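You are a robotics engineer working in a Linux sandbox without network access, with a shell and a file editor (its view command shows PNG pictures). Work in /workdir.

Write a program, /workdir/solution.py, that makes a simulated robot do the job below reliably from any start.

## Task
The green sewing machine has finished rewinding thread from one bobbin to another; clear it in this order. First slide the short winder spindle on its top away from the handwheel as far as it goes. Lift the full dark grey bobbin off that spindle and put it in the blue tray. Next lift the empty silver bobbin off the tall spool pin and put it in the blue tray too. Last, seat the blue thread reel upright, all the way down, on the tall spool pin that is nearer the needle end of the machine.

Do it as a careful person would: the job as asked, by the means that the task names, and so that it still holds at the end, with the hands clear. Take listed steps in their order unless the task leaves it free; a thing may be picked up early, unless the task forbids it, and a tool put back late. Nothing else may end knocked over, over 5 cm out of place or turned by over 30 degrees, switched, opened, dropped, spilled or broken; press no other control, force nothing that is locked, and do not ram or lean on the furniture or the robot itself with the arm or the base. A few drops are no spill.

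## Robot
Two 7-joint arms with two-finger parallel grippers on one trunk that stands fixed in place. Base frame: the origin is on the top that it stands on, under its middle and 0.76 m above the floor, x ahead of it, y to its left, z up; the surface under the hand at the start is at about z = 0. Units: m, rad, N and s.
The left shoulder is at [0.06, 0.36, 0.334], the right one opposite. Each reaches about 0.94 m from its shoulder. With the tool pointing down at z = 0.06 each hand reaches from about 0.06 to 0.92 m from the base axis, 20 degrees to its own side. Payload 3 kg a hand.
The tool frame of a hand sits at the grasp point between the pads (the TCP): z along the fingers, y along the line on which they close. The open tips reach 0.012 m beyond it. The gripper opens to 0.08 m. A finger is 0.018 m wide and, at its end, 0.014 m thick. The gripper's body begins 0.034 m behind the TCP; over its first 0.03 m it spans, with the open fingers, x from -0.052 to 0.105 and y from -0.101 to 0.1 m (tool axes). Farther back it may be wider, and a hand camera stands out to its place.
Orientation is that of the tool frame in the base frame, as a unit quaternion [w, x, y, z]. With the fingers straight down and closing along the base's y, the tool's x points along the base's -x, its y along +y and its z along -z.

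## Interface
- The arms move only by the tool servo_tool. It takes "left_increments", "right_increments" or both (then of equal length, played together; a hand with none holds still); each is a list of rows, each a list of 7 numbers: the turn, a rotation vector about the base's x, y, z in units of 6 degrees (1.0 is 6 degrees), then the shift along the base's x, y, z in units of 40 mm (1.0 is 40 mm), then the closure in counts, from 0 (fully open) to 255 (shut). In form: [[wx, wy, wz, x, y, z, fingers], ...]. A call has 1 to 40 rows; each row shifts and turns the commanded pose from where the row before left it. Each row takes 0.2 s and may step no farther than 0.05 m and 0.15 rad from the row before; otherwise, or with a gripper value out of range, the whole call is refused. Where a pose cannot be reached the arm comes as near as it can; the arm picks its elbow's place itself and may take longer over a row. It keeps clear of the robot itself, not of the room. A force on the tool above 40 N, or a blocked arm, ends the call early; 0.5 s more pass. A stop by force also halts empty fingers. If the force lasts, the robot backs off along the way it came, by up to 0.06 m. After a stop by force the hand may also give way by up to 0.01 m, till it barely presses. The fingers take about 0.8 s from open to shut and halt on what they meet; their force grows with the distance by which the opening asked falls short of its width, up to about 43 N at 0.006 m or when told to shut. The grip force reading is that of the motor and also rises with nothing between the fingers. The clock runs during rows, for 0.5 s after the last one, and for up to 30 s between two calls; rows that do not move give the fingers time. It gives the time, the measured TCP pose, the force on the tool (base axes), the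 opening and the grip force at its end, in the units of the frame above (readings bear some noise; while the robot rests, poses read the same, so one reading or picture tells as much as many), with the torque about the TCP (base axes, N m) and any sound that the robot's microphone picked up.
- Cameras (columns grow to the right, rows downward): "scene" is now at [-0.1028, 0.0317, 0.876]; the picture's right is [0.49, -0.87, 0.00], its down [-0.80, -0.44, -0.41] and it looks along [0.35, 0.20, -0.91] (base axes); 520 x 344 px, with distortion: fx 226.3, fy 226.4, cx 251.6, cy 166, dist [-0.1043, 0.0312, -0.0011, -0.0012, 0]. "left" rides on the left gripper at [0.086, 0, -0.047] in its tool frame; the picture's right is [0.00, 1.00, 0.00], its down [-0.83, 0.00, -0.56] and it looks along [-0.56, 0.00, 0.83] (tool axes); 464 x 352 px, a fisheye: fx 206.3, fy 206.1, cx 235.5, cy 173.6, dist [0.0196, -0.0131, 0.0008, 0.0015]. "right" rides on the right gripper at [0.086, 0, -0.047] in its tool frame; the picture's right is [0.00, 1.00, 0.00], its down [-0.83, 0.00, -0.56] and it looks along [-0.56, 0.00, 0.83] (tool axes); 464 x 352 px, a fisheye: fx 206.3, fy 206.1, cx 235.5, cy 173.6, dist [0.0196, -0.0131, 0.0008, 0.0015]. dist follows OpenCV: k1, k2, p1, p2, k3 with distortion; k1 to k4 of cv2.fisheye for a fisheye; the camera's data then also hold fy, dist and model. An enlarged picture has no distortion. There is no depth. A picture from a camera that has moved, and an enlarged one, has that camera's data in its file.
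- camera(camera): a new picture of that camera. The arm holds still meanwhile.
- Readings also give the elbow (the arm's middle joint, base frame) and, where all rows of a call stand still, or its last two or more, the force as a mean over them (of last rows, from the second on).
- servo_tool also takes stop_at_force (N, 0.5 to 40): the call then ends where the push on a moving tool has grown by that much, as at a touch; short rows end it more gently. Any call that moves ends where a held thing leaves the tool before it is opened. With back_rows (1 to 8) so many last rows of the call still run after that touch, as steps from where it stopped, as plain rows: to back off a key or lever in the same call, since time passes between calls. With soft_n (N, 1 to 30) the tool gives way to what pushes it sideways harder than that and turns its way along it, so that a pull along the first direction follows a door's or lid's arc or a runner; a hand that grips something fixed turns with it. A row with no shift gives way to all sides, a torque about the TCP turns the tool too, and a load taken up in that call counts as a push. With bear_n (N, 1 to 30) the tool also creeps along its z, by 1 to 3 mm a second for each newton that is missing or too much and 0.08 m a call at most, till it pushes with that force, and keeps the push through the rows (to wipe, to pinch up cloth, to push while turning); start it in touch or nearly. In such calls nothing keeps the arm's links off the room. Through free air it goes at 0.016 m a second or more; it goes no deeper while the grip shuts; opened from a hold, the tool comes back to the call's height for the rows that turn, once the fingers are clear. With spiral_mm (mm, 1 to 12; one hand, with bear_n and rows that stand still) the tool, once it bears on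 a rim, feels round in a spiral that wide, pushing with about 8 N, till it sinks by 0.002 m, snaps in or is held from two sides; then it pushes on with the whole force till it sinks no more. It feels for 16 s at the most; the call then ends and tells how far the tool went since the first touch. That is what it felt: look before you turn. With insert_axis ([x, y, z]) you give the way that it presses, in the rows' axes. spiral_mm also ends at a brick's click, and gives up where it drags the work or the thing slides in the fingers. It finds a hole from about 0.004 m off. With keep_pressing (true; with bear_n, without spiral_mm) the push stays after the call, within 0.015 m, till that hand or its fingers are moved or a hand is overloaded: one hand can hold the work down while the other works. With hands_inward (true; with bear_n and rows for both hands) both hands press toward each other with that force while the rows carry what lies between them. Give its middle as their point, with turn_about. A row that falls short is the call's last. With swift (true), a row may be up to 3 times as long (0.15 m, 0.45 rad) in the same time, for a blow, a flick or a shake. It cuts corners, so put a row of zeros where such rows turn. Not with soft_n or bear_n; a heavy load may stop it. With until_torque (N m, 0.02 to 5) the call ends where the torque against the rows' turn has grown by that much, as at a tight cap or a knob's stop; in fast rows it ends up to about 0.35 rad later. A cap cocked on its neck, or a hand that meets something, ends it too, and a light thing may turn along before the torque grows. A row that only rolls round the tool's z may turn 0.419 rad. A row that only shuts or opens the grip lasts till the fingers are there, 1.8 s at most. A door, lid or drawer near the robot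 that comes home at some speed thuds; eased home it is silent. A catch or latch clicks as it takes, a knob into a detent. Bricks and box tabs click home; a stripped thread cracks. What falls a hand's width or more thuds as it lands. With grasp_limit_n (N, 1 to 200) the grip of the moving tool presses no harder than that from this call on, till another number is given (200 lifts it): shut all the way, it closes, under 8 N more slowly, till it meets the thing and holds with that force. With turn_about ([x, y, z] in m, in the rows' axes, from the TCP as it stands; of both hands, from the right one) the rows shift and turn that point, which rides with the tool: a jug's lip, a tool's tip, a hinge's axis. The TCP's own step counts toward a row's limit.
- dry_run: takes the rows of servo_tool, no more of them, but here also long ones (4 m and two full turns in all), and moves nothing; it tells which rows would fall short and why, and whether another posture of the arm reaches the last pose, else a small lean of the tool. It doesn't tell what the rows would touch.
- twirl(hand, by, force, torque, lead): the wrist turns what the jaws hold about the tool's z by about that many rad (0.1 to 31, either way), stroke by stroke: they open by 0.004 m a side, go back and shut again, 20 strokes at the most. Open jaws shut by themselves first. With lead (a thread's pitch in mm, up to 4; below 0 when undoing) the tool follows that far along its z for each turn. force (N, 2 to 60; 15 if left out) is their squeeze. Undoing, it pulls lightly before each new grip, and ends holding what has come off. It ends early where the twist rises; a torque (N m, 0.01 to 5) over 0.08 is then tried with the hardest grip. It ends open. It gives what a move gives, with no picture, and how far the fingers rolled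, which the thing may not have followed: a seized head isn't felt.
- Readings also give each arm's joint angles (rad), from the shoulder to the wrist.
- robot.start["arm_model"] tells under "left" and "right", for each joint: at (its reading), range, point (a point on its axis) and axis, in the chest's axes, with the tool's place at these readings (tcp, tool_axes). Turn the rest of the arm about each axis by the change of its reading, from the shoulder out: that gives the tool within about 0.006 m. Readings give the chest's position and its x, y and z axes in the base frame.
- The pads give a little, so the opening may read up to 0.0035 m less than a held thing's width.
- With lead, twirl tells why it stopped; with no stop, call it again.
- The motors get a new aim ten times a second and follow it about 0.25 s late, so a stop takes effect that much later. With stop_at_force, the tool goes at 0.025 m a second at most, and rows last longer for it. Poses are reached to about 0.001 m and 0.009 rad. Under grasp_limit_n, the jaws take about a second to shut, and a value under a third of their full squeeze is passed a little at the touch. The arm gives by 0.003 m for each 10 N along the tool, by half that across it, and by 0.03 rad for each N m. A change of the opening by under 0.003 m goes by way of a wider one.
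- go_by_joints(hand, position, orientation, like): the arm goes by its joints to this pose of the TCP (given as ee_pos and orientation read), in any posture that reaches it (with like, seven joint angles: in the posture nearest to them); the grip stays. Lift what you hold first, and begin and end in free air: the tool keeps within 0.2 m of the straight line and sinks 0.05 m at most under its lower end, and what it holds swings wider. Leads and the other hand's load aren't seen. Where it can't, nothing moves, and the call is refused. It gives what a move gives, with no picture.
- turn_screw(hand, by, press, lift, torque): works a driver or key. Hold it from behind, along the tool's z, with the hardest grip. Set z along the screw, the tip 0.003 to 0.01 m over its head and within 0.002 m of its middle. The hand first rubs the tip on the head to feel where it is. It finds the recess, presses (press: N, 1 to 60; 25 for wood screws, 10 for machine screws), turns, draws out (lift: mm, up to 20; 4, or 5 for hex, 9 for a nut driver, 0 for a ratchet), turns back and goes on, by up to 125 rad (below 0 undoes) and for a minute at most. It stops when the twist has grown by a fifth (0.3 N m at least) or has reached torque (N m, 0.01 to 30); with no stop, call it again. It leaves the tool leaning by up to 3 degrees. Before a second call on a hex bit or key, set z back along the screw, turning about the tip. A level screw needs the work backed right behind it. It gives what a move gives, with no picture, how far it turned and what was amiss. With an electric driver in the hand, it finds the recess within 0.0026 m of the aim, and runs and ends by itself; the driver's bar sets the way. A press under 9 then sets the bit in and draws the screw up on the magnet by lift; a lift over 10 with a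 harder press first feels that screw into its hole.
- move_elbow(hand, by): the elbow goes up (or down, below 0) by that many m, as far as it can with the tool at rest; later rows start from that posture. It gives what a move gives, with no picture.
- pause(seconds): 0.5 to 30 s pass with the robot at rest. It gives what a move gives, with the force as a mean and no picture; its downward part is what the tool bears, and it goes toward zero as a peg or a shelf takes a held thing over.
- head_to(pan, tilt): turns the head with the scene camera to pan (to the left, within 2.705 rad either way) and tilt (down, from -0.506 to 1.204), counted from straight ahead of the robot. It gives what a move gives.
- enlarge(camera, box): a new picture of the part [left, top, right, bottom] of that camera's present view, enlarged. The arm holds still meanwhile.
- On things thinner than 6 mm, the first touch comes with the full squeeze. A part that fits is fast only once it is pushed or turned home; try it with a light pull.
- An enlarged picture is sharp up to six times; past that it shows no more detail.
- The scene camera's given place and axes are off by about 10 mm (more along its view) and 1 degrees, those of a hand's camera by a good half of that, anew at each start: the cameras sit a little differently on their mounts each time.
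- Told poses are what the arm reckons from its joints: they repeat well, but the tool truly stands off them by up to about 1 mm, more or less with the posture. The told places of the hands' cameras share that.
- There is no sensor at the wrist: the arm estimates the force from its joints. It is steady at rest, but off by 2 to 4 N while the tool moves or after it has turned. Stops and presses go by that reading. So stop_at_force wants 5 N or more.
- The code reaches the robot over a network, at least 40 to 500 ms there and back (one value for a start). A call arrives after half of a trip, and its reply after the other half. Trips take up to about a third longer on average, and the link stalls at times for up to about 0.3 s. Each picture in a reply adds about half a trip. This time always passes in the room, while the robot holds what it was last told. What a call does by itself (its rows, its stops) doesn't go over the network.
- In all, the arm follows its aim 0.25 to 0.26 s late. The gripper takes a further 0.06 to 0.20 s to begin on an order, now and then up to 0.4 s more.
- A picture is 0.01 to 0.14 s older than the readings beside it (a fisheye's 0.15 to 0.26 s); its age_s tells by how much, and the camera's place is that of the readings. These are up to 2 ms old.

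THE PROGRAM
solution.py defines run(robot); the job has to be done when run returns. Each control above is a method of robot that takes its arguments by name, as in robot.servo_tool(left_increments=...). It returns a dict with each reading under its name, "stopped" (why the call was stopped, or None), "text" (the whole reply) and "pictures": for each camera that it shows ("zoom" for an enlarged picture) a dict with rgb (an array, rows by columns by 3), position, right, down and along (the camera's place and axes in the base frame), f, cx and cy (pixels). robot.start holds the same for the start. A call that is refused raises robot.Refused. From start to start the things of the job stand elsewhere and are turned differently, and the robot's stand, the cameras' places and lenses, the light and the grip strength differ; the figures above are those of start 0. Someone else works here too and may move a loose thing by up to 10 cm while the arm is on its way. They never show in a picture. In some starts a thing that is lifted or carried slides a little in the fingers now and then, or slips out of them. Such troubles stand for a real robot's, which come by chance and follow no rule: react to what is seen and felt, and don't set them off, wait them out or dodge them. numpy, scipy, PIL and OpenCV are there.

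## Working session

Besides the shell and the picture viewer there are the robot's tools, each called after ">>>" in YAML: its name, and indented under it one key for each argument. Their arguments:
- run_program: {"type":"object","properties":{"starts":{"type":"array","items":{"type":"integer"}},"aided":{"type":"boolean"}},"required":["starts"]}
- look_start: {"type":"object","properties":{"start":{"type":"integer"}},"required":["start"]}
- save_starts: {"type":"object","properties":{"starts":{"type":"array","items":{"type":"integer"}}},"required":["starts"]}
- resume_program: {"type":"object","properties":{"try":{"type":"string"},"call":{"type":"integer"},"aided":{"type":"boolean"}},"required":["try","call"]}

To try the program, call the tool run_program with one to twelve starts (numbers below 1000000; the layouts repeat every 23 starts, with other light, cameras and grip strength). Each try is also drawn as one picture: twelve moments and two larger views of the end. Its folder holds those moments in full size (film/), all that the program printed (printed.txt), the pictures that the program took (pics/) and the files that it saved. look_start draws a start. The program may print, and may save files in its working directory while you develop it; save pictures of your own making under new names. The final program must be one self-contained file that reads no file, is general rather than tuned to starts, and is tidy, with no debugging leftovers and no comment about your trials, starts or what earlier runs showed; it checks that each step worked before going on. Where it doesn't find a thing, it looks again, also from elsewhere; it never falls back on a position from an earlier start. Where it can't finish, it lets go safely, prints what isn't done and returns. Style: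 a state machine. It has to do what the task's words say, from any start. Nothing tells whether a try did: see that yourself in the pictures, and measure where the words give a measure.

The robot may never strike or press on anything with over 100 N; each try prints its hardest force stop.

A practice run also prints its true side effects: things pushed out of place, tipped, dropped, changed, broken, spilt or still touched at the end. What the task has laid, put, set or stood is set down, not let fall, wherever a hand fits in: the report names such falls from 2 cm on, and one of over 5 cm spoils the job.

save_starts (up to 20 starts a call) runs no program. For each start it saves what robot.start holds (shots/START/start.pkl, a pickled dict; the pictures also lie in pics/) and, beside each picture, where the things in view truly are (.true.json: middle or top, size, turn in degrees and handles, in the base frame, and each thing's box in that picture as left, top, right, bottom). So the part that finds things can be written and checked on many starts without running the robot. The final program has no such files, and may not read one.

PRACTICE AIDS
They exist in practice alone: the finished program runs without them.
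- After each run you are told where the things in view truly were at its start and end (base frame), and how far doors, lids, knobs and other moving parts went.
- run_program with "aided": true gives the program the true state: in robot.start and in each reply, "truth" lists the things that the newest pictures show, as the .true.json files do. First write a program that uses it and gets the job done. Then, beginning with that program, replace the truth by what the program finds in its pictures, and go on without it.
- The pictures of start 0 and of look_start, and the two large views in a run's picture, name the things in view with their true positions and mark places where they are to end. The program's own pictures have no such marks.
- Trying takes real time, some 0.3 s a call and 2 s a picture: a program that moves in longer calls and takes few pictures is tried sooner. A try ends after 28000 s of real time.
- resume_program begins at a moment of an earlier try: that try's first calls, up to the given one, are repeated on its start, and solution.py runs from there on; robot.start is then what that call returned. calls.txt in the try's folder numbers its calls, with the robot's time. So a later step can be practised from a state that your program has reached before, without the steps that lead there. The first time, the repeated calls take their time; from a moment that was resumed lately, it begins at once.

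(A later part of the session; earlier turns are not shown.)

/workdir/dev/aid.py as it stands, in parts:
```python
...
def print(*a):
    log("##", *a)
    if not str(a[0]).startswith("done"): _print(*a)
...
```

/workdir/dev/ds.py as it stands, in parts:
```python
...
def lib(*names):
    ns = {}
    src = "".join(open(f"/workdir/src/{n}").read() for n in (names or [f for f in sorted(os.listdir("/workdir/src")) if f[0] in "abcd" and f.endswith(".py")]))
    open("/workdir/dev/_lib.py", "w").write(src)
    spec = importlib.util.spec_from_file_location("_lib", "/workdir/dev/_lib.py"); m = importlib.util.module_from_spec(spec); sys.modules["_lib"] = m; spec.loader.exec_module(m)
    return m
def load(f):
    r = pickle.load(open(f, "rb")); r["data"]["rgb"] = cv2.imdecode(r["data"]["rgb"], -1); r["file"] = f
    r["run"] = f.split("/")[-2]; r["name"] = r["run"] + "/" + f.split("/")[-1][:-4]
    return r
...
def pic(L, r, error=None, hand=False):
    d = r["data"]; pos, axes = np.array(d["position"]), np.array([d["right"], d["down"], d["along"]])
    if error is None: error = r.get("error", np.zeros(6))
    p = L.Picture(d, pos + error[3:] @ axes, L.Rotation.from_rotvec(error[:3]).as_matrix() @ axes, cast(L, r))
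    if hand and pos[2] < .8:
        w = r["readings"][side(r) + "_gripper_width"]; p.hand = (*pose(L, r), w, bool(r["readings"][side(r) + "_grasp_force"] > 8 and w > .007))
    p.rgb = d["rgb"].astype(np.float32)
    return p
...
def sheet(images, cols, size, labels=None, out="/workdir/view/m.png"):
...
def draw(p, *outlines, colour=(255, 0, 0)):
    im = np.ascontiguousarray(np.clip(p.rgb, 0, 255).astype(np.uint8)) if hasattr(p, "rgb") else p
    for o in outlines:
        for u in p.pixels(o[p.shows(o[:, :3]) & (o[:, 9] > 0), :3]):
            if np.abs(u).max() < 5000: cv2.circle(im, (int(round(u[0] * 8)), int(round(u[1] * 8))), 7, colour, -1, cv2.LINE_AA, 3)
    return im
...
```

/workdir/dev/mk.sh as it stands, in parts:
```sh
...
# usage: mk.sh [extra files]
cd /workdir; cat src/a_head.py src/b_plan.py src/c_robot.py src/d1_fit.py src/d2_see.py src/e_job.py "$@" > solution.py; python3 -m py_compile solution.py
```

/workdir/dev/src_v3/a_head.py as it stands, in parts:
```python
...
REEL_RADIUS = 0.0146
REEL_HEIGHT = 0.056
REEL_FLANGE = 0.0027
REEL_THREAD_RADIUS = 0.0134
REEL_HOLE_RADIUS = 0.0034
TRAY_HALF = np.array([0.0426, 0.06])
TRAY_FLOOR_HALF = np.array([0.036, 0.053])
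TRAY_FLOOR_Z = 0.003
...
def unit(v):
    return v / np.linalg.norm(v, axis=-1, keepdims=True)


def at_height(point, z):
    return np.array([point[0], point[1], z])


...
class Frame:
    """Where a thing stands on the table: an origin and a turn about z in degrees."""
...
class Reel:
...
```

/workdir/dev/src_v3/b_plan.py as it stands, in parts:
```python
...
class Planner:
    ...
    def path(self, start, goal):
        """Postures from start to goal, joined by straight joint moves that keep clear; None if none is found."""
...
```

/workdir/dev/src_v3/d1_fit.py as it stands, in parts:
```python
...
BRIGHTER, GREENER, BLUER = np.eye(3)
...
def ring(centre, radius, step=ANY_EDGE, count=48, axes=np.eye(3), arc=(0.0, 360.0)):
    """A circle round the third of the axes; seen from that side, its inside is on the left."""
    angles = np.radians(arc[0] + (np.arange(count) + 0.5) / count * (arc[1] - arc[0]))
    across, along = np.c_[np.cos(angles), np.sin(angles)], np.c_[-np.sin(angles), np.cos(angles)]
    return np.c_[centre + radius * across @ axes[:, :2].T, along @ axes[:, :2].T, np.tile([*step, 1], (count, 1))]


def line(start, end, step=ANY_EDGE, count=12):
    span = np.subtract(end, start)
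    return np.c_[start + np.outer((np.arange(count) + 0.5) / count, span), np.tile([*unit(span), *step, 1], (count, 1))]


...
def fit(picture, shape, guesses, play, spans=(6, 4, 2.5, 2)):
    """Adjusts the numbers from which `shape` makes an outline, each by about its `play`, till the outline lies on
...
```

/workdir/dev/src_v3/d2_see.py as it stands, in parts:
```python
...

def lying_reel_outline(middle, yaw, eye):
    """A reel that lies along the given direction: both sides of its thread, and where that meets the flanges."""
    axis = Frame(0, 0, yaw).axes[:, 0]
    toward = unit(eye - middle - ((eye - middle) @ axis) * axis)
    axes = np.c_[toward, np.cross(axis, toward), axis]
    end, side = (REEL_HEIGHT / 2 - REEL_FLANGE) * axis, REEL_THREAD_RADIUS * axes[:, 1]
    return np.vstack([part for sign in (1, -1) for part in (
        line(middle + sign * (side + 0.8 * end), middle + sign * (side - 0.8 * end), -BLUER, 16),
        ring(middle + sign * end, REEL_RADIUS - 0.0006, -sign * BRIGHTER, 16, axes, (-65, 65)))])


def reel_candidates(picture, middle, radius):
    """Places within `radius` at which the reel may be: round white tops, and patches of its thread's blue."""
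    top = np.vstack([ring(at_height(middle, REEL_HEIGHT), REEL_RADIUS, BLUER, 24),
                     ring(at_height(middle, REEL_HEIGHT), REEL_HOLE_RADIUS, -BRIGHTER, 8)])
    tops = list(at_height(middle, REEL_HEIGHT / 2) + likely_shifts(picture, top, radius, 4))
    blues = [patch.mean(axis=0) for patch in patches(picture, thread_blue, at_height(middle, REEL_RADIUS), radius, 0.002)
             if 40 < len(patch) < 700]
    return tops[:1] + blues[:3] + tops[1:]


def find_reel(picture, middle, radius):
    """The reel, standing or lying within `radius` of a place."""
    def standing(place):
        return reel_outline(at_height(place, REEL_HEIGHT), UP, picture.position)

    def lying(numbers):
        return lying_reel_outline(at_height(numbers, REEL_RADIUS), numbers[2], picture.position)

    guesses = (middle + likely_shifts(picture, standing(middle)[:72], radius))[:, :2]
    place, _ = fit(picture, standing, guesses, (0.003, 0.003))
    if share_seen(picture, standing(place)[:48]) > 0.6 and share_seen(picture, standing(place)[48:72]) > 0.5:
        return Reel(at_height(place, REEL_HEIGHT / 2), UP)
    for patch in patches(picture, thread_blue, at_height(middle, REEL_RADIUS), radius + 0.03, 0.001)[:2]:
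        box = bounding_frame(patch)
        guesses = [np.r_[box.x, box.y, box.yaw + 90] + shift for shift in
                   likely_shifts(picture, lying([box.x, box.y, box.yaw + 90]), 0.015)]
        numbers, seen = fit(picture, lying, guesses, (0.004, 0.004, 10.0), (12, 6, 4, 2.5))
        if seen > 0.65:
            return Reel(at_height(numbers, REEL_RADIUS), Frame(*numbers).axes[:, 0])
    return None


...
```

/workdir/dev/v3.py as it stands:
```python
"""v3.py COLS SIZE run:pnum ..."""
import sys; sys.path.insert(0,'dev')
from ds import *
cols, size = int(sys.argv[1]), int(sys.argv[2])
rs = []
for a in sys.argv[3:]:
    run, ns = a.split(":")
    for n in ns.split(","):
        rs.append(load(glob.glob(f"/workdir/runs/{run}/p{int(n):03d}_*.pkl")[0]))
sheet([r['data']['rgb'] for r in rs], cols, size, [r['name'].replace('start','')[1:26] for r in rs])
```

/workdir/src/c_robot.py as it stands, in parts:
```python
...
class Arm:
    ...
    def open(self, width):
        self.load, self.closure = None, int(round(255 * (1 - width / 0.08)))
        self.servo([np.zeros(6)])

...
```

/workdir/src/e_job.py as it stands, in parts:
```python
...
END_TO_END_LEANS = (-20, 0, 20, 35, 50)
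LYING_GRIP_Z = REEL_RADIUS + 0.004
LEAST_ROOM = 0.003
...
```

>>> run_program:
  starts: [0,2,4,5]
  aided: true

```text
start 0: the program ran to its end; ended at 356 s after 186 calls; force stops 0; side effects: reel blue was dropped, not set down; picture: runs/026_start0/film.png
truly, at the start (base frame, m): bobbin middle [0.362, 0.179, 0.287], turned 0.0 degrees; blue bobbin tray top [0.23, 0.02, 0.003], turned 85.0 degrees; empty bobbin middle [0.39, 0.352, 0.285], turned 0.0 degrees; thread reel middle [-0.037, 0.205, 0.028], turned 20.0 degrees; green sewing machine left spool pin top [0.39, 0.352, 0.279], turned -90.0 degrees; green sewing machine carry grip middle [0.368, 0.288, 0.28], turned to -0.0 degrees (shut 0.0, open 90.0); green sewing machine handwheel middle [0.37, 0.137, 0.218], turned to -0.0 degrees (shut 0.0, open 360.0); green sewing machine tension dial middle [0.315, 0.383, 0.228], turned to 60.0 degrees (shut 0.0, open 180.0); green sewing machine stitch length slider middle [0.314, 0.229, 0.223], slid to 0.022 (shut 0.0, open 0.033)
truly, at the end (base frame, m): bobbin middle [0.362, 0.179, 0.287], turned 0.0 degrees; blue bobbin tray top [0.23, 0.02, 0.003], turned 85.0 degrees; empty bobbin middle [0.39, 0.352, 0.285], turned 0.0 degrees; thread reel middle [-0.079, 0.215, 0.013], turned -133.0 degrees; green sewing machine left spool pin top [0.39, 0.352, 0.279], turned -90.0 degrees; green sewing machine presser foot lever middle [0.433, 0.442, 0.151], turned to 70.0 degrees (shut 0.0, open 70.0); lid middle [0.565, 0.64, 0.069], turned -90.0 degrees; green sewing machine tension dial middle [0.315, 0.383, 0.228], turned to 60.0 degrees (shut 0.0, open 180.0); green sewing machine carry grip middle [0.368, 0.288, 0.28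], turned to -0.0 degrees (shut 0.0, open 90.0); thread cone middle [0.485, 0.67, 0.048], turned 0.0 degrees; button jar middle [0.565, 0.64, 0.037], turned -90.0 degrees
truly, parts that move: green sewing machine carry grip turns from 0 (shut) to 90 (open) degrees: -0 at the start, -0 to -0 on the way, -0 at the end; green sewing machine handwheel turns from 0 (shut) to 360 (open) degrees: -0 at the start, -0 to -0 on the way, -0 at the end; green sewing machine tension dial turns from 0 (shut) to 180 (open) degrees: 60 at the start, 60 to 60 on the way, 60 at the end; green sewing machine stitch length slider slides from 0 (shut) to 33 (open) mm: 22 at the start, 22 to 22 on the way, 22 at the end; green sewing machine presser foot lever turns from 0 (shut) to 70 (open) degrees: 70 at the start, 70 to 70 on the way, 70 at the end; green sewing machine stitch dial turns from 0 (shut) to 250 (open) degrees: 0 at the start, 0 to 0 on the way, 0 at the end; green sewing machine reverse lever slides from 0 (shut) to 12 (open) mm: -0 at the start, -0 to -0 on the way, -0 at the end; green sewing machine bobbin cover slides from 0 (shut) to 27 (open) mm: 0 at the start, 0 to 0 on the way, 0 at the end
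INJECT thread reel
take_reel: the thread reel is no longer between the fingers
take_reel: no clear way to the reel
take_reel: no clear way to the reel
take_reel: no clear way to the reel
take_reel: no clear way to the reel
take_reel: no clear way to the reel
take_reel: no clear way to the reel
not done: seat the thread reel on its spool pin

start 2: the program ran to its end; ended at 233 s after 133 calls; force stops 0; side effects: none; picture: runs/026_start2/film.png
truly, at the start (base frame, m): bobbin middle [0.362, 0.129, 0.287], turned 0.0 degrees; blue bobbin tray top [0.23, -0.03, 0.003], turned 85.0 degrees; empty bobbin middle [0.39, 0.302, 0.285], turned 0.0 degrees; thread reel middle [0.243, 0.238, 0.028], turned -73.0 degrees; green sewing machine left spool pin top [0.39, 0.302, 0.279], turned -90.0 degrees; green sewing machine carry grip middle [0.368, 0.238, 0.28], turned to -0.0 degrees (shut 0.0, open 90.0); green sewing machine tension dial middle [0.315, 0.333, 0.228], turned to 60.0 degrees (shut 0.0, open 180.0); green sewing machine handwheel middle [0.37, 0.087, 0.218], turned to -0.0 degrees (shut 0.0, open 360.0); green sewing machine stitch length slider middle [0.314, 0.179, 0.223], slid to 0.022 (shut 0.0, open 0.033); green sewing machine presser foot lever middle [0.433, 0.392, 0.151], turned to 70.0 degrees (shut 0.0, open 70.0); green sewing machine middle [0.367, 0.286, 0.172], turned -90.0 degrees; green sewing machine presser foot middle [0.36, 0.394, 0.111], slid to 0.007 (shut 0.0, open 0.007)
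truly, at the end (base frame, m): bobbin middle [0.362, 0.129, 0.287], turned 0.0 degrees; blue bobbin tray top [0.23, -0.03, 0.003], turned 85.0 degrees; empty bobbin middle [0.39, 0.302, 0.285], turned 0.0 degrees; thread reel middle [0.221, 0.078, 0.028], turned -53.0 degrees; green sewing machine left spool pin top [0.39, 0.302, 0.279], turned -90.0 degrees; green sewing machine reverse lever middle [0.309, 0.118, 0.102], slid to -0.0 (shut 0.0, open 0.012); green sewing machine stitch dial middle [0.31, 0.174, 0.135], turned to 0.0 degrees (shut 0.0, open 250.0); green sewing machine power switch middle [0.337, 0.086, 0.032], slid to 0.0 (shut 0.0, open 0.008); bobbin tray middle [0.23, -0.03, 0.011], turned 85.0 degrees; bobbin middle [0.215, -0.055, 0.01], turned 0.0 degrees; green sewing machine stitch length slider middle [0.314, 0.179, 0.223], slid to 0.022 (shut 0.0, open 0.033); green sewing machine handwheel middle [0.37, 0.087, 0.218], turned to -0.0 degrees (shut 0.0, open 360.0); green sewing machine middle [0.367, 0.286, 0.172], turned -90.0 degrees; green sewing machine carry grip middle [0.368, 0.238, 0.28], turned to -0.0 degrees (shut 0.0, open 90.0); green sewing machine tension dial middle [0.315, 0.333, 0.228], turned to 60.0 degrees (shut 0.0, open 180.0); green machine cord middle [0.467, -0.05, 0.015]
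truly, parts that move: green sewing machine carry grip turns from 0 (shut) to 90 (open) degrees: -0 at the start, -0 to -0 on the way, -0 at the end; green sewing machine tension dial turns from 0 (shut) to 180 (open) degrees: 60 at the start, 60 to 60 on the way, 60 at the end; green sewing machine handwheel turns from 0 (shut) to 360 (open) degrees: -0 at the start, -0 to -0 on the way, -0 at the end; green sewing machine stitch length slider slides from 0 (shut) to 33 (open) mm: 22 at the start, 22 to 22 on the way, 22 at the end; green sewing machine presser foot lever turns from 0 (shut) to 70 (open) degrees: 70 at the start, 70 to 70 on the way, 70 at the end; green sewing machine presser foot slides from 0 (shut) to 7 (open) mm: 7 at the start, 7 to 7 on the way, 7 at the end; green sewing machine stitch dial turns from 0 (shut) to 250 (open) degrees: 0 at the start, 0 to 0 on the way, 0 at the end; green sewing machine reverse lever slides from 0 (shut) to 12 (open) mm: -0 at the start, -0 to -0 on the way, -0 at the end
INJECT thread reel
take_reel: the thread reel is no longer between the fingers
READY TO SEAT

start 4: the program ran to its end; ended at 235 s after 128 calls; force stops 0; side effects: none; picture: runs/026_start4/film.png
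truly, at the start (base frame, m): bobbin middle [0.362, 0.179, 0.287], turned 0.0 degrees; blue bobbin tray top [0.23, 0.02, 0.003], turned 85.0 degrees; empty bobbin middle [0.39, 0.352, 0.285], turned 0.0 degrees; thread reel middle [0.356, 0.073, 0.028], turned -147.0 degrees; green sewing machine left spool pin top [0.39, 0.352, 0.279], turned -90.0 degrees; green sewing machine handwheel middle [0.37, 0.137, 0.218], turned to -0.0 degrees (shut 0.0, open 360.0); green sewing machine carry grip middle [0.368, 0.288, 0.28], turned to -0.0 degrees (shut 0.0, open 90.0); green sewing machine stitch length slider middle [0.314, 0.229, 0.223], slid to 0.022 (shut 0.0, open 0.033); green sewing machine tension dial middle [0.315, 0.383, 0.228], turned to 60.0 degrees (shut 0.0, open 180.0); green sewing machine run button middle [0.318, 0.383, 0.203], slid to -0.0 (shut 0.0, open 0.003); green sewing machine stitch dial middle [0.31, 0.224, 0.135], turned to 0.0 degrees (shut 0.0, open 250.0); green sewing machine reverse lever middle [0.309, 0.168, 0.102], slid to -0.0 (shut 0.0, open 0.012)
truly, at the end (base frame, m): green sewing machine bobbin winder middle [0.362, 0.179, 0.278], slid to 0.011 (shut 0.0, open 0.011); bobbin middle [0.362, 0.179, 0.287], turned 0.0 degrees; blue bobbin tray top [0.23, 0.02, 0.003], turned 85.0 degrees; empty bobbin middle [0.39, 0.352, 0.285], turned 0.0 degrees; thread reel middle [0.465, 0.059, 0.013], turned -62.0 degrees; green sewing machine left spool pin top [0.39, 0.352, 0.279], turned -90.0 degrees; green sewing machine presser foot lever middle [0.433, 0.442, 0.151], turned to 70.0 degrees (shut 0.0, open 70.0); lid middle [0.565, 0.64, 0.069], turned -90.0 degrees; green sewing machine tension dial middle [0.315, 0.383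, 0.228], turned to 60.0 degrees (shut 0.0, open 180.0); green sewing machine carry grip middle [0.368, 0.288, 0.28], turned to -0.0 degrees (shut 0.0, open 90.0); thread cone middle [0.485, 0.67, 0.048], turned 0.0 degrees; button jar middle [0.565, 0.64, 0.037], turned -90.0 degrees; green sewing machine presser foot middle [0.36, 0.444, 0.111], slid to 0.007 (shut 0.0, open 0.007)
truly, parts that move: green sewing machine handwheel turns from 0 (shut) to 360 (open) degrees: -0 at the start, -0 to -0 on the way, -0 at the end; green sewing machine carry grip turns from 0 (shut) to 90 (open) degrees: -0 at the start, -0 to -0 on the way, -0 at the end; green sewing machine stitch length slider slides from 0 (shut) to 33 (open) mm: 22 at the start, 22 to 22 on the way, 22 at the end; green sewing machine tension dial turns from 0 (shut) to 180 (open) degrees: 60 at the start, 60 to 60 on the way, 60 at the end; green sewing machine run button slides from 0 (shut) to 3 (open) mm: -0 at the start, -0 to -0 on the way, -0 at the end; green sewing machine stitch dial turns from 0 (shut) to 250 (open) degrees: 0 at the start, 0 to 0 on the way, 0 at the end; green sewing machine reverse lever slides from 0 (shut) to 12 (open) mm: -0 at the start, -0 to -0 on the way, -0 at the end; green sewing machine presser foot slides from 0 (shut) to 7 (open) mm: 7 at the start, 7 to 7 on the way, 7 at the end
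INJECT thread reel
take_reel: the thread reel is no longer between the fingers
take_reel: no clear way to the reel
take_reel: no clear way to the reel
take_reel: no clear way to the reel
take_reel: no clear way to the reel
take_reel: no clear way to the reel
take_reel: no clear way to the reel
not done: seat the thread reel on its spool pin

start 5: the program ran to its end; ended at 405 s after 258 calls; force stops 0; side effects: reel blue was dropped, not set down; picture: runs/026_start5/film.png
truly, at the start (base frame, m): bobbin middle [0.362, 0.129, 0.287], turned 0.0 degrees; blue bobbin tray top [0.23, -0.03, 0.003], turned 85.0 degrees; empty bobbin middle [0.39, 0.302, 0.285], turned 0.0 degrees; thread reel middle [0.252, 0.097, 0.028], turned -129.0 degrees; green sewing machine left spool pin top [0.39, 0.302, 0.279], turned -90.0 degrees; green sewing machine handwheel middle [0.37, 0.087, 0.218], turned to -0.0 degrees (shut 0.0, open 360.0); green sewing machine carry grip middle [0.368, 0.238, 0.28], turned to -0.0 degrees (shut 0.0, open 90.0); green sewing machine stitch length slider middle [0.314, 0.179, 0.223], slid to 0.022 (shut 0.0, open 0.033); green sewing machine tension dial middle [0.315, 0.333, 0.228], turned to 60.0 degrees (shut 0.0, open 180.0); green sewing machine stitch dial middle [0.31, 0.174, 0.135], turned to 0.0 degrees (shut 0.0, open 250.0); green sewing machine reverse lever middle [0.309, 0.118, 0.102], slid to -0.0 (shut 0.0, open 0.012); green sewing machine middle [0.367, 0.286, 0.172], turned -90.0 degrees
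truly, at the end (base frame, m): bobbin middle [0.362, 0.129, 0.287], turned 0.0 degrees; blue bobbin tray top [0.23, -0.03, 0.003], turned 85.0 degrees; empty bobbin middle [0.39, 0.302, 0.285], turned 0.0 degrees; thread reel middle [0.209, 0.11, 0.013], turned -100.0 degrees; green sewing machine left spool pin top [0.39, 0.302, 0.279], turned -90.0 degrees; lid middle [0.565, 0.59, 0.069], turned -90.0 degrees; green sewing machine presser foot lever middle [0.433, 0.392, 0.151], turned to 70.0 degrees (shut 0.0, open 70.0); thread cone middle [0.485, 0.62, 0.048], turned 0.0 degrees; button jar middle [0.565, 0.59, 0.037], turned -90.0 degrees; green sewing machine tension dial middle [0.315, 0.333, 0.228], turned to 60.0 degrees (shut 0.0, open 180.0); green sewing machine carry grip middle [0.368, 0.238, 0.28], turned to -0.0 degrees (shut 0.0, open 90.0); thread reel middle [0.545, 0.71, 0.028], turned 0.0 degrees
truly, parts that move: green sewing machine handwheel turns from 0 (shut) to 360 (open) degrees: -0 at the start, -0 to -0 on the way, -0 at the end; green sewing machine carry grip turns from 0 (shut) to 90 (open) degrees: -0 at the start, -0 to -0 on the way, -0 at the end; green sewing machine stitch length slider slides from 0 (shut) to 33 (open) mm: 22 at the start, 22 to 22 on the way, 22 at the end; green sewing machine tension dial turns from 0 (shut) to 180 (open) degrees: 60 at the start, 60 to 60 on the way, 60 at the end; green sewing machine stitch dial turns from 0 (shut) to 250 (open) degrees: 0 at the start, 0 to 0 on the way, 0 at the end; green sewing machine reverse lever slides from 0 (shut) to 12 (open) mm: -0 at the start, -0 to -0 on the way, -0 at the end; green sewing machine bobbin cover slides from 0 (shut) to 27 (open) mm: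 0 at the start, 0 to 0 on the way, 0 at the end; green sewing machine bobbin winder slides from 0 (shut) to 11 (open) mm: 11 at the start, 11 to 11 on the way, 11 at the end
INJECT thread reel
take_reel: the thread reel is no longer between the fingers
take_reel: the reel is no longer where it was
take_reel: the reel is no longer where it was
take_reel: the reel is no longer where it was
take_reel: the reel is no longer where it was
take_reel: the reel is no longer where it was
take_reel: the reel is no longer where it was
not done: seat the thread reel on its spool pin
```

```bash
cd /workdir && python3 dev/lg.py '026_start[25]' | cut -c1-260 | head -70
```

```text
== 026_start2 survey@0/0 take@20/18 regroup@89/51 survey@94/54 take@111/70 move@174/99 take@189/106
   low: mount_error=0.79 deck=0.82 tray=1 reel=0.87
    [42.0] approach right [0.2353 0.237  0.044 ] yaw 22 lean -15.0 room 0.017 [ 1.12  0.51  0.18  2.03 -
    [72.5] approach right [0.2435 0.2377 0.044 ] yaw 19 lean -15.0 room 0.015 [ 1.22  0.51  0.07  2.02 -
    servo_tool t 85.3 at [0.2431, 0.2368, 0.1875] F [0.1, 0.6, 1.0] w 0.0287 stopped None {'right hand o
    servo_tool t 87.0 at [0.2589, 0.2115, 0.2066] F [-0.3, -0.7, 2.7] w 0.0407 stopped None {'heard': 'thud'}
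    ## INJECT thread reel
    ## take_reel: the thread reel is no longer between the fingers
    [134.4] approach right [0.2352 0.2361 0.044 ] yaw 22 lean -15.0 room 0.017 [ 1.15  0.5   0.15  2.03 
    [161.7] approach right [0.2433 0.2369 0.044 ] yaw 19 lean -15.0 room 0.015 [ 1.02  0.53  0.27  2.01 
    [180.1] approach right [0.2   0.1   0.044] yaw 40 lean -15.0 room 0.028 [ 1.04  0.23  0.16  2.53 -0.
    ## READY TO SEAT
== 026_start5 survey@0/0 take@16/14 regroup@57/35 survey@62/38 take@76/50 regroup@100/66 survey@108/68 take@130/82 regroup@152/101 survey@152/102 take@179/117 regroup@206/134 survey@211/136 take@231/150 regroup@258/166 survey@263/168 take@282/182 regroup@304/1
   low: mount_error=0.81 deck=0.79 tray=1 reel=0.41
    [35.7] approach right [0.255  0.0941 0.044 ] yaw 180 lean 60.0 room 0.018 [ 0.85  0.44  0.6   2.37 -
    servo_tool t 54.5 at [0.2295, 0.1159, 0.227] F [1.1, -0.4, -0.2] w 0.0402 stopped None {'heard': 'thud'}
    ## INJECT thread reel
    ## take_reel: the thread reel is no longer between the fingers
    p17 find_reel None [0.34, 0.58]
    p19 find_reel None [0.31]
    p20 find_reel None [0.32, 0.59]
    p21 find_reel None [0.44]
    p22 find_reel None [0.29]
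    p23 find_reel None [0.35]
    ## take_reel: the reel is no longer where it was
    p30 find_reel None [0.37, 0.61]
    p32 find_reel None [0.33]
    p33 find_reel None [0.33, 0.62]
    p34 find_reel None [0.43]
    p35 find_reel None [0.36]
    p36 find_reel None [0.35]
    ## take_reel: the reel is no longer where it was
    p43 find_reel None [0.39, 0.64]
    p45 find_reel None [0.36]
    p47 find_reel None [0.15, 0.61]
    ## take_reel: the reel is no longer where it was
    p54 find_reel None [0.35, 0.58]
    p56 find_reel None [0.34]
    p58 find_reel None [0.19, 0.59]
    ## take_reel: the reel is no longer where it was
    p65 find_reel None [0.38, 0.61]
    p67 find_reel None [0.35]
    p68 find_reel None [0.29, 0.58]
    p69 find_reel None [0.43]
    p70 find_reel None [0.3]
    p71 find_reel None [0.29]
    ## take_reel: the reel is no longer where it was
    p78 find_reel None [0.37, 0.59]
    p80 find_reel None [0.32]
    p81 find_reel None [0.33, 0.59]
    p82 find_reel None [0.43]
    p83 find_reel None [0.38]
    p85 find_reel None [0.17]
    p87 find_reel None [0.28, 0.47]
    p88 find_reel None [0.17, 0.47]
    p89 find_reel None [0.27, 0.55]
    p90 find_reel None [0.21]
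    p91 find_reel None [0.27]
    ## take_reel: the reel is no longer where it was
    ## not done: seat the thread reel on its spool pin
```

```bash
cd /workdir && python3 dev/v3.py 4 330 026_start5:16,17,18,19 026_start5:30,43,65,87 && cat dev/ds.py | head -60
```

```text
"""dataset helpers"""
import glob, pickle, os, sys, importlib.util, numpy as np, cv2
np.set_printoptions(precision=4, suppress=True, linewidth=170)
def lib(*names):
    ns = {}
    src = "".join(open(f"/workdir/src/{n}").read() for n in (names or [f for f in sorted(os.listdir("/workdir/src")) if f[0] in "abcd" and f.endswith(".py")]))
    open("/workdir/dev/_lib.py", "w").write(src)
    spec = importlib.util.spec_from_file_location("_lib", "/workdir/dev/_lib.py"); m = importlib.util.module_from_spec(spec); sys.modules["_lib"] = m; spec.loader.exec_module(m)
    return m
def load(f):
    r = pickle.load(open(f, "rb")); r["data"]["rgb"] = cv2.imdecode(r["data"]["rgb"], -1); r["file"] = f
    r["run"] = f.split("/")[-2]; r["name"] = r["run"] + "/" + f.split("/")[-1][:-4]
    return r
def files(tag, runs="01[678]_*"):
    out = []
    for pat in runs.split(","):
        out += sorted(glob.glob(f"/workdir/runs/{pat}/p*_{tag}.pkl"))
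    return out
CASTS = {}
def cast(L, r):
    if "cast" in r: return r["cast"]
    n = int(r["run"].split("start")[1]); cam = "scene" if r["data"]["position"][2] > .8 else side(r)
    if (n, cam) not in CASTS:
        d = pickle.load(open(f"/workdir/shots/{n}/start.pkl", "rb"))["pictures"][cam]
        CASTS[n, cam] = L.Picture(d, *L.Camera.told(d)).colour_cast()
    return CASTS[n, cam]
def pic(L, r, error=None, hand=False):
    d = r["data"]; pos, axes = np.array(d["position"]), np.array([d["right"], d["down"], d["along"]])
    if error is None: error = r.get("error", np.zeros(6))
    p = L.Picture(d, pos + error[3:] @ axes, L.Rotation.from_rotvec(error[:3]).as_matrix() @ axes, cast(L, r))
    if hand and pos[2] < .8:
        w = r["readings"][side(r) + "_gripper_width"]; p.hand = (*pose(L, r), w, bool(r["readings"][side(r) + "_grasp_force"] > 8 and w > .007))
    p.rgb = d["rgb"].astype(np.float32)
    return p
def side(r):
    p = np.array(r["data"]["position"])
    return min(("left", "right"), key=lambda s: np.linalg.norm(p - r["readings"][s + "_ee_pos"]))
def pose(L, r, s=None):
    s = s or side(r)
    return np.array(r["readings"][s + "_ee_pos"]), L.Rotation.from_quat(np.roll(r["readings"][s + "_orientation"], -1)).as_matrix()
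def sheet(images, cols, size, labels=None, out="/workdir/view/m.png"):
    tiles = []
    for i, im in enumerate(images):
        im = np.clip(im, 0, 255).astype(np.uint8)
        if im.ndim == 2: im = np.dstack([im] * 3)
        k = size / max(im.shape[:2]); im = cv2.resize(im, None, fx=k, fy=k, interpolation=cv2.INTER_AREA if k < 1 else cv2.INTER_LINEAR)
        tiles.append(np.ascontiguousarray(im))
    h, w = max(t.shape[0] for t in tiles), max(t.shape[1] for t in tiles)
    rows = (len(tiles) + cols - 1) // cols
    big = np.zeros((rows * (h + 2), cols * (w + 2), 3), np.uint8)
    for i, t in enumerate(tiles):
        if labels: cv2.putText(t, labels[i], (3, 12), 0, .4, (255, 0, 0), 1)
        y, x = i // cols * (h + 2), i % cols * (w + 2); big[y:y + t.shape[0], x:x + t.shape[1]] = t
    cv2.imwrite(out, big[..., ::-1])
def draw(p, *outlines, colour=(255, 0, 0)):
    im = np.ascontiguousarray(np.clip(p.rgb, 0, 255).astype(np.uint8)) if hasattr(p, "rgb") else p
    for o in outlines:
        for u in p.pixels(o[p.shows(o[:, :3]) & (o[:, 9] > 0), :3]):
            if np.abs(u).max() < 5000: cv2.circle(im, (int(round(u[0] * 8)), int(round(u[1] * 8))), 7, colour, -1, cv2.LINE_AA, 3)
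    return im
```

View /workdir/view/m.png

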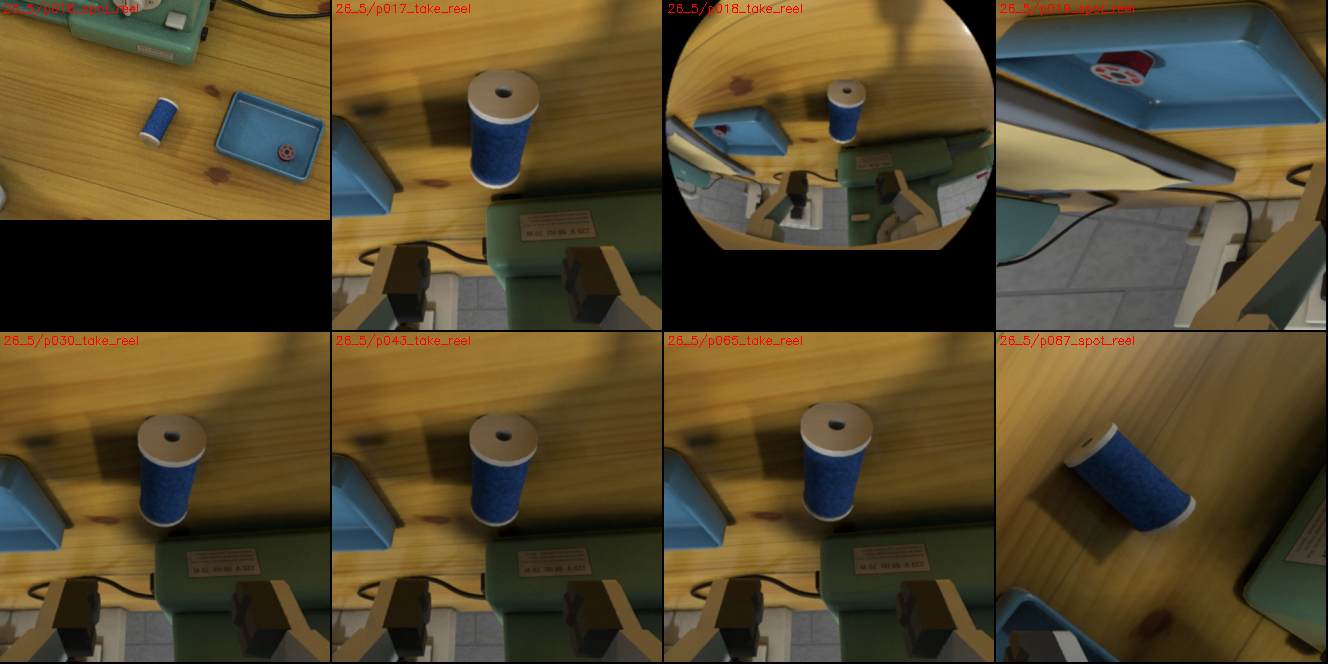

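```bash
cd /workdir && cat > dev/t_lying.py <<'EOF'
import sys; sys.path.insert(0,'dev')
from ds import *
L = lib()
ims=[]
for f in sys.argv[1:]:
    run,n=f.split(":")
    r = load(glob.glob(f"runs/{run}/p{int(n):03d}_*.pkl")[0]); p = pic(L, r, hand=True)
    t = r["truth"]["thread reel"]; print({k:v for k,v in t.items() if k not in("box",)})
    mid = np.array(t["centre"])
    def lying(n): return L.lying_reel_outline(np.r_[n[:2], n[3]], n[2], p.position)
    best = max((L.fit(p, lying, [np.r_[mid[:2], y, .0135]], (0.004,0.004,10.,.002), (12,6,4,2.5)) for y in range(0,180,15)), key=lambda x:x[1])
    print(best)
    ims.append(draw(p, lying(best[0])))
sheet(ims, 4, 330)
EOF
OPENBLAS_NUM_THREADS=1 python3 dev/t_lying.py 026_start5:16 026_start5:17 026_start5:87 026_start5:65
```

```text
{'name': 'thread reel', 'centre': [0.209, 0.11, 0.013], 'size': [0.029, 0.029, 0.056], 'yaw': -100.0, 'tilt': 90, 'foot_top_z': [-0.006, 0.032]}
(array([ 0.2087,  0.1071, -9.7835,  0.0144]), np.float64(0.75))
{'name': 'thread reel', 'centre': [0.209, 0.11, 0.013], 'size': [0.029, 0.029, 0.056], 'yaw': -100.0, 'tilt': 90, 'foot_top_z': [-0.006, 0.032]}
(array([  0.2025,   0.1111, 169.4063,   0.0181]), np.float64(0.703125))
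{'name': 'thread reel', 'centre': [0.209, 0.11, 0.013], 'size': [0.029, 0.029, 0.056], 'yaw': -100.0, 'tilt': 90, 'foot_top_z': [-0.006, 0.032]}
(array([  0.2099,   0.1099, -10.0026,   0.0182]), np.float64(0.6875))
{'name': 'thread reel', 'centre': [0.209, 0.11, 0.013], 'size': [0.029, 0.029, 0.056], 'yaw': -100.0, 'tilt': 90, 'foot_top_z': [-0.006, 0.032]}
(array([  0.2038,   0.1113, -10.0761,   0.0169]), np.float64(0.671875))
```

```bash
cd /workdir && python3 - <<'EOF'
p='src/d2_see.py'; s=open(p).read()
a=s.index('def lying_reel_outline'); b=s.index('def reel_candidates')
s=s[:a]+'''def lying_reel_outline(middle, yaw, eye):
    """A reel that lies along the given direction: both sides of its thread, and where that ends in view, which is at
    a flange's rim or at its inner face."""
    axis = Frame(0, 0, yaw).axes[:, 0]
    along, half = (eye - middle) @ axis, REEL_HEIGHT / 2 - REEL_FLANGE
    toward = unit(eye - middle - along * axis)
    axes = np.c_[toward, np.cross(axis, toward), axis]
    end, side = half * axis, REEL_THREAD_RADIUS * axes[:, 1]
    return np.vstack([part for sign in (1, -1) for part in (
        line(middle + sign * (side + 0.75 * end), middle + sign * (side - 0.75 * end), -BLUER, 16),
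        ring(middle + sign * end, REEL_RADIUS if sign * along > half else REEL_THREAD_RADIUS, -sign * BRIGHTER, 16,
             axes, (-60, 60)))])


'''+s[b:]
s=s.replace('lying_reel_outline(at_height(numbers, REEL_RADIUS)','lying_reel_outline(at_height(numbers, REEL_LYING_Z)').replace('Reel(at_height(numbers, REEL_RADIUS), Frame','Reel(at_height(numbers, REEL_LYING_Z), Frame')
open(p,'w').write(s)
p='src/a_head.py'; s=open(p).read()
s=s.replace('REEL_HOLE_RADIUS = 0.0034\n','REEL_HOLE_RADIUS = 0.0034\nREEL_LYING_Z = 0.0135\n')
open(p,'w').write(s)
p='src/e_job.py'; s=open(p).read()
s=s.replace('LYING_GRIP_Z = REEL_RADIUS + 0.004','LYING_GRIP_Z = REEL_LYING_Z + 0.004')
open(p,'w').write(s)
EOF
OPENBLAS_NUM_THREADS=1 python3 dev/t_lying.py 026_start5:16 026_start5:17 026_start5:87 026_start5:65 | grep -v name
```

```text
(array([ 0.2085,  0.1072, -9.7399,  0.0142]), np.float64(0.765625))
(array([  0.2031,   0.1114, 169.8426,   0.0168]), np.float64(0.640625))
(array([  0.2048,   0.1104, -10.1181,   0.0188]), np.float64(0.6875))
(array([  0.2033,   0.1114, -10.0598,   0.0167]), np.float64(0.671875))
```

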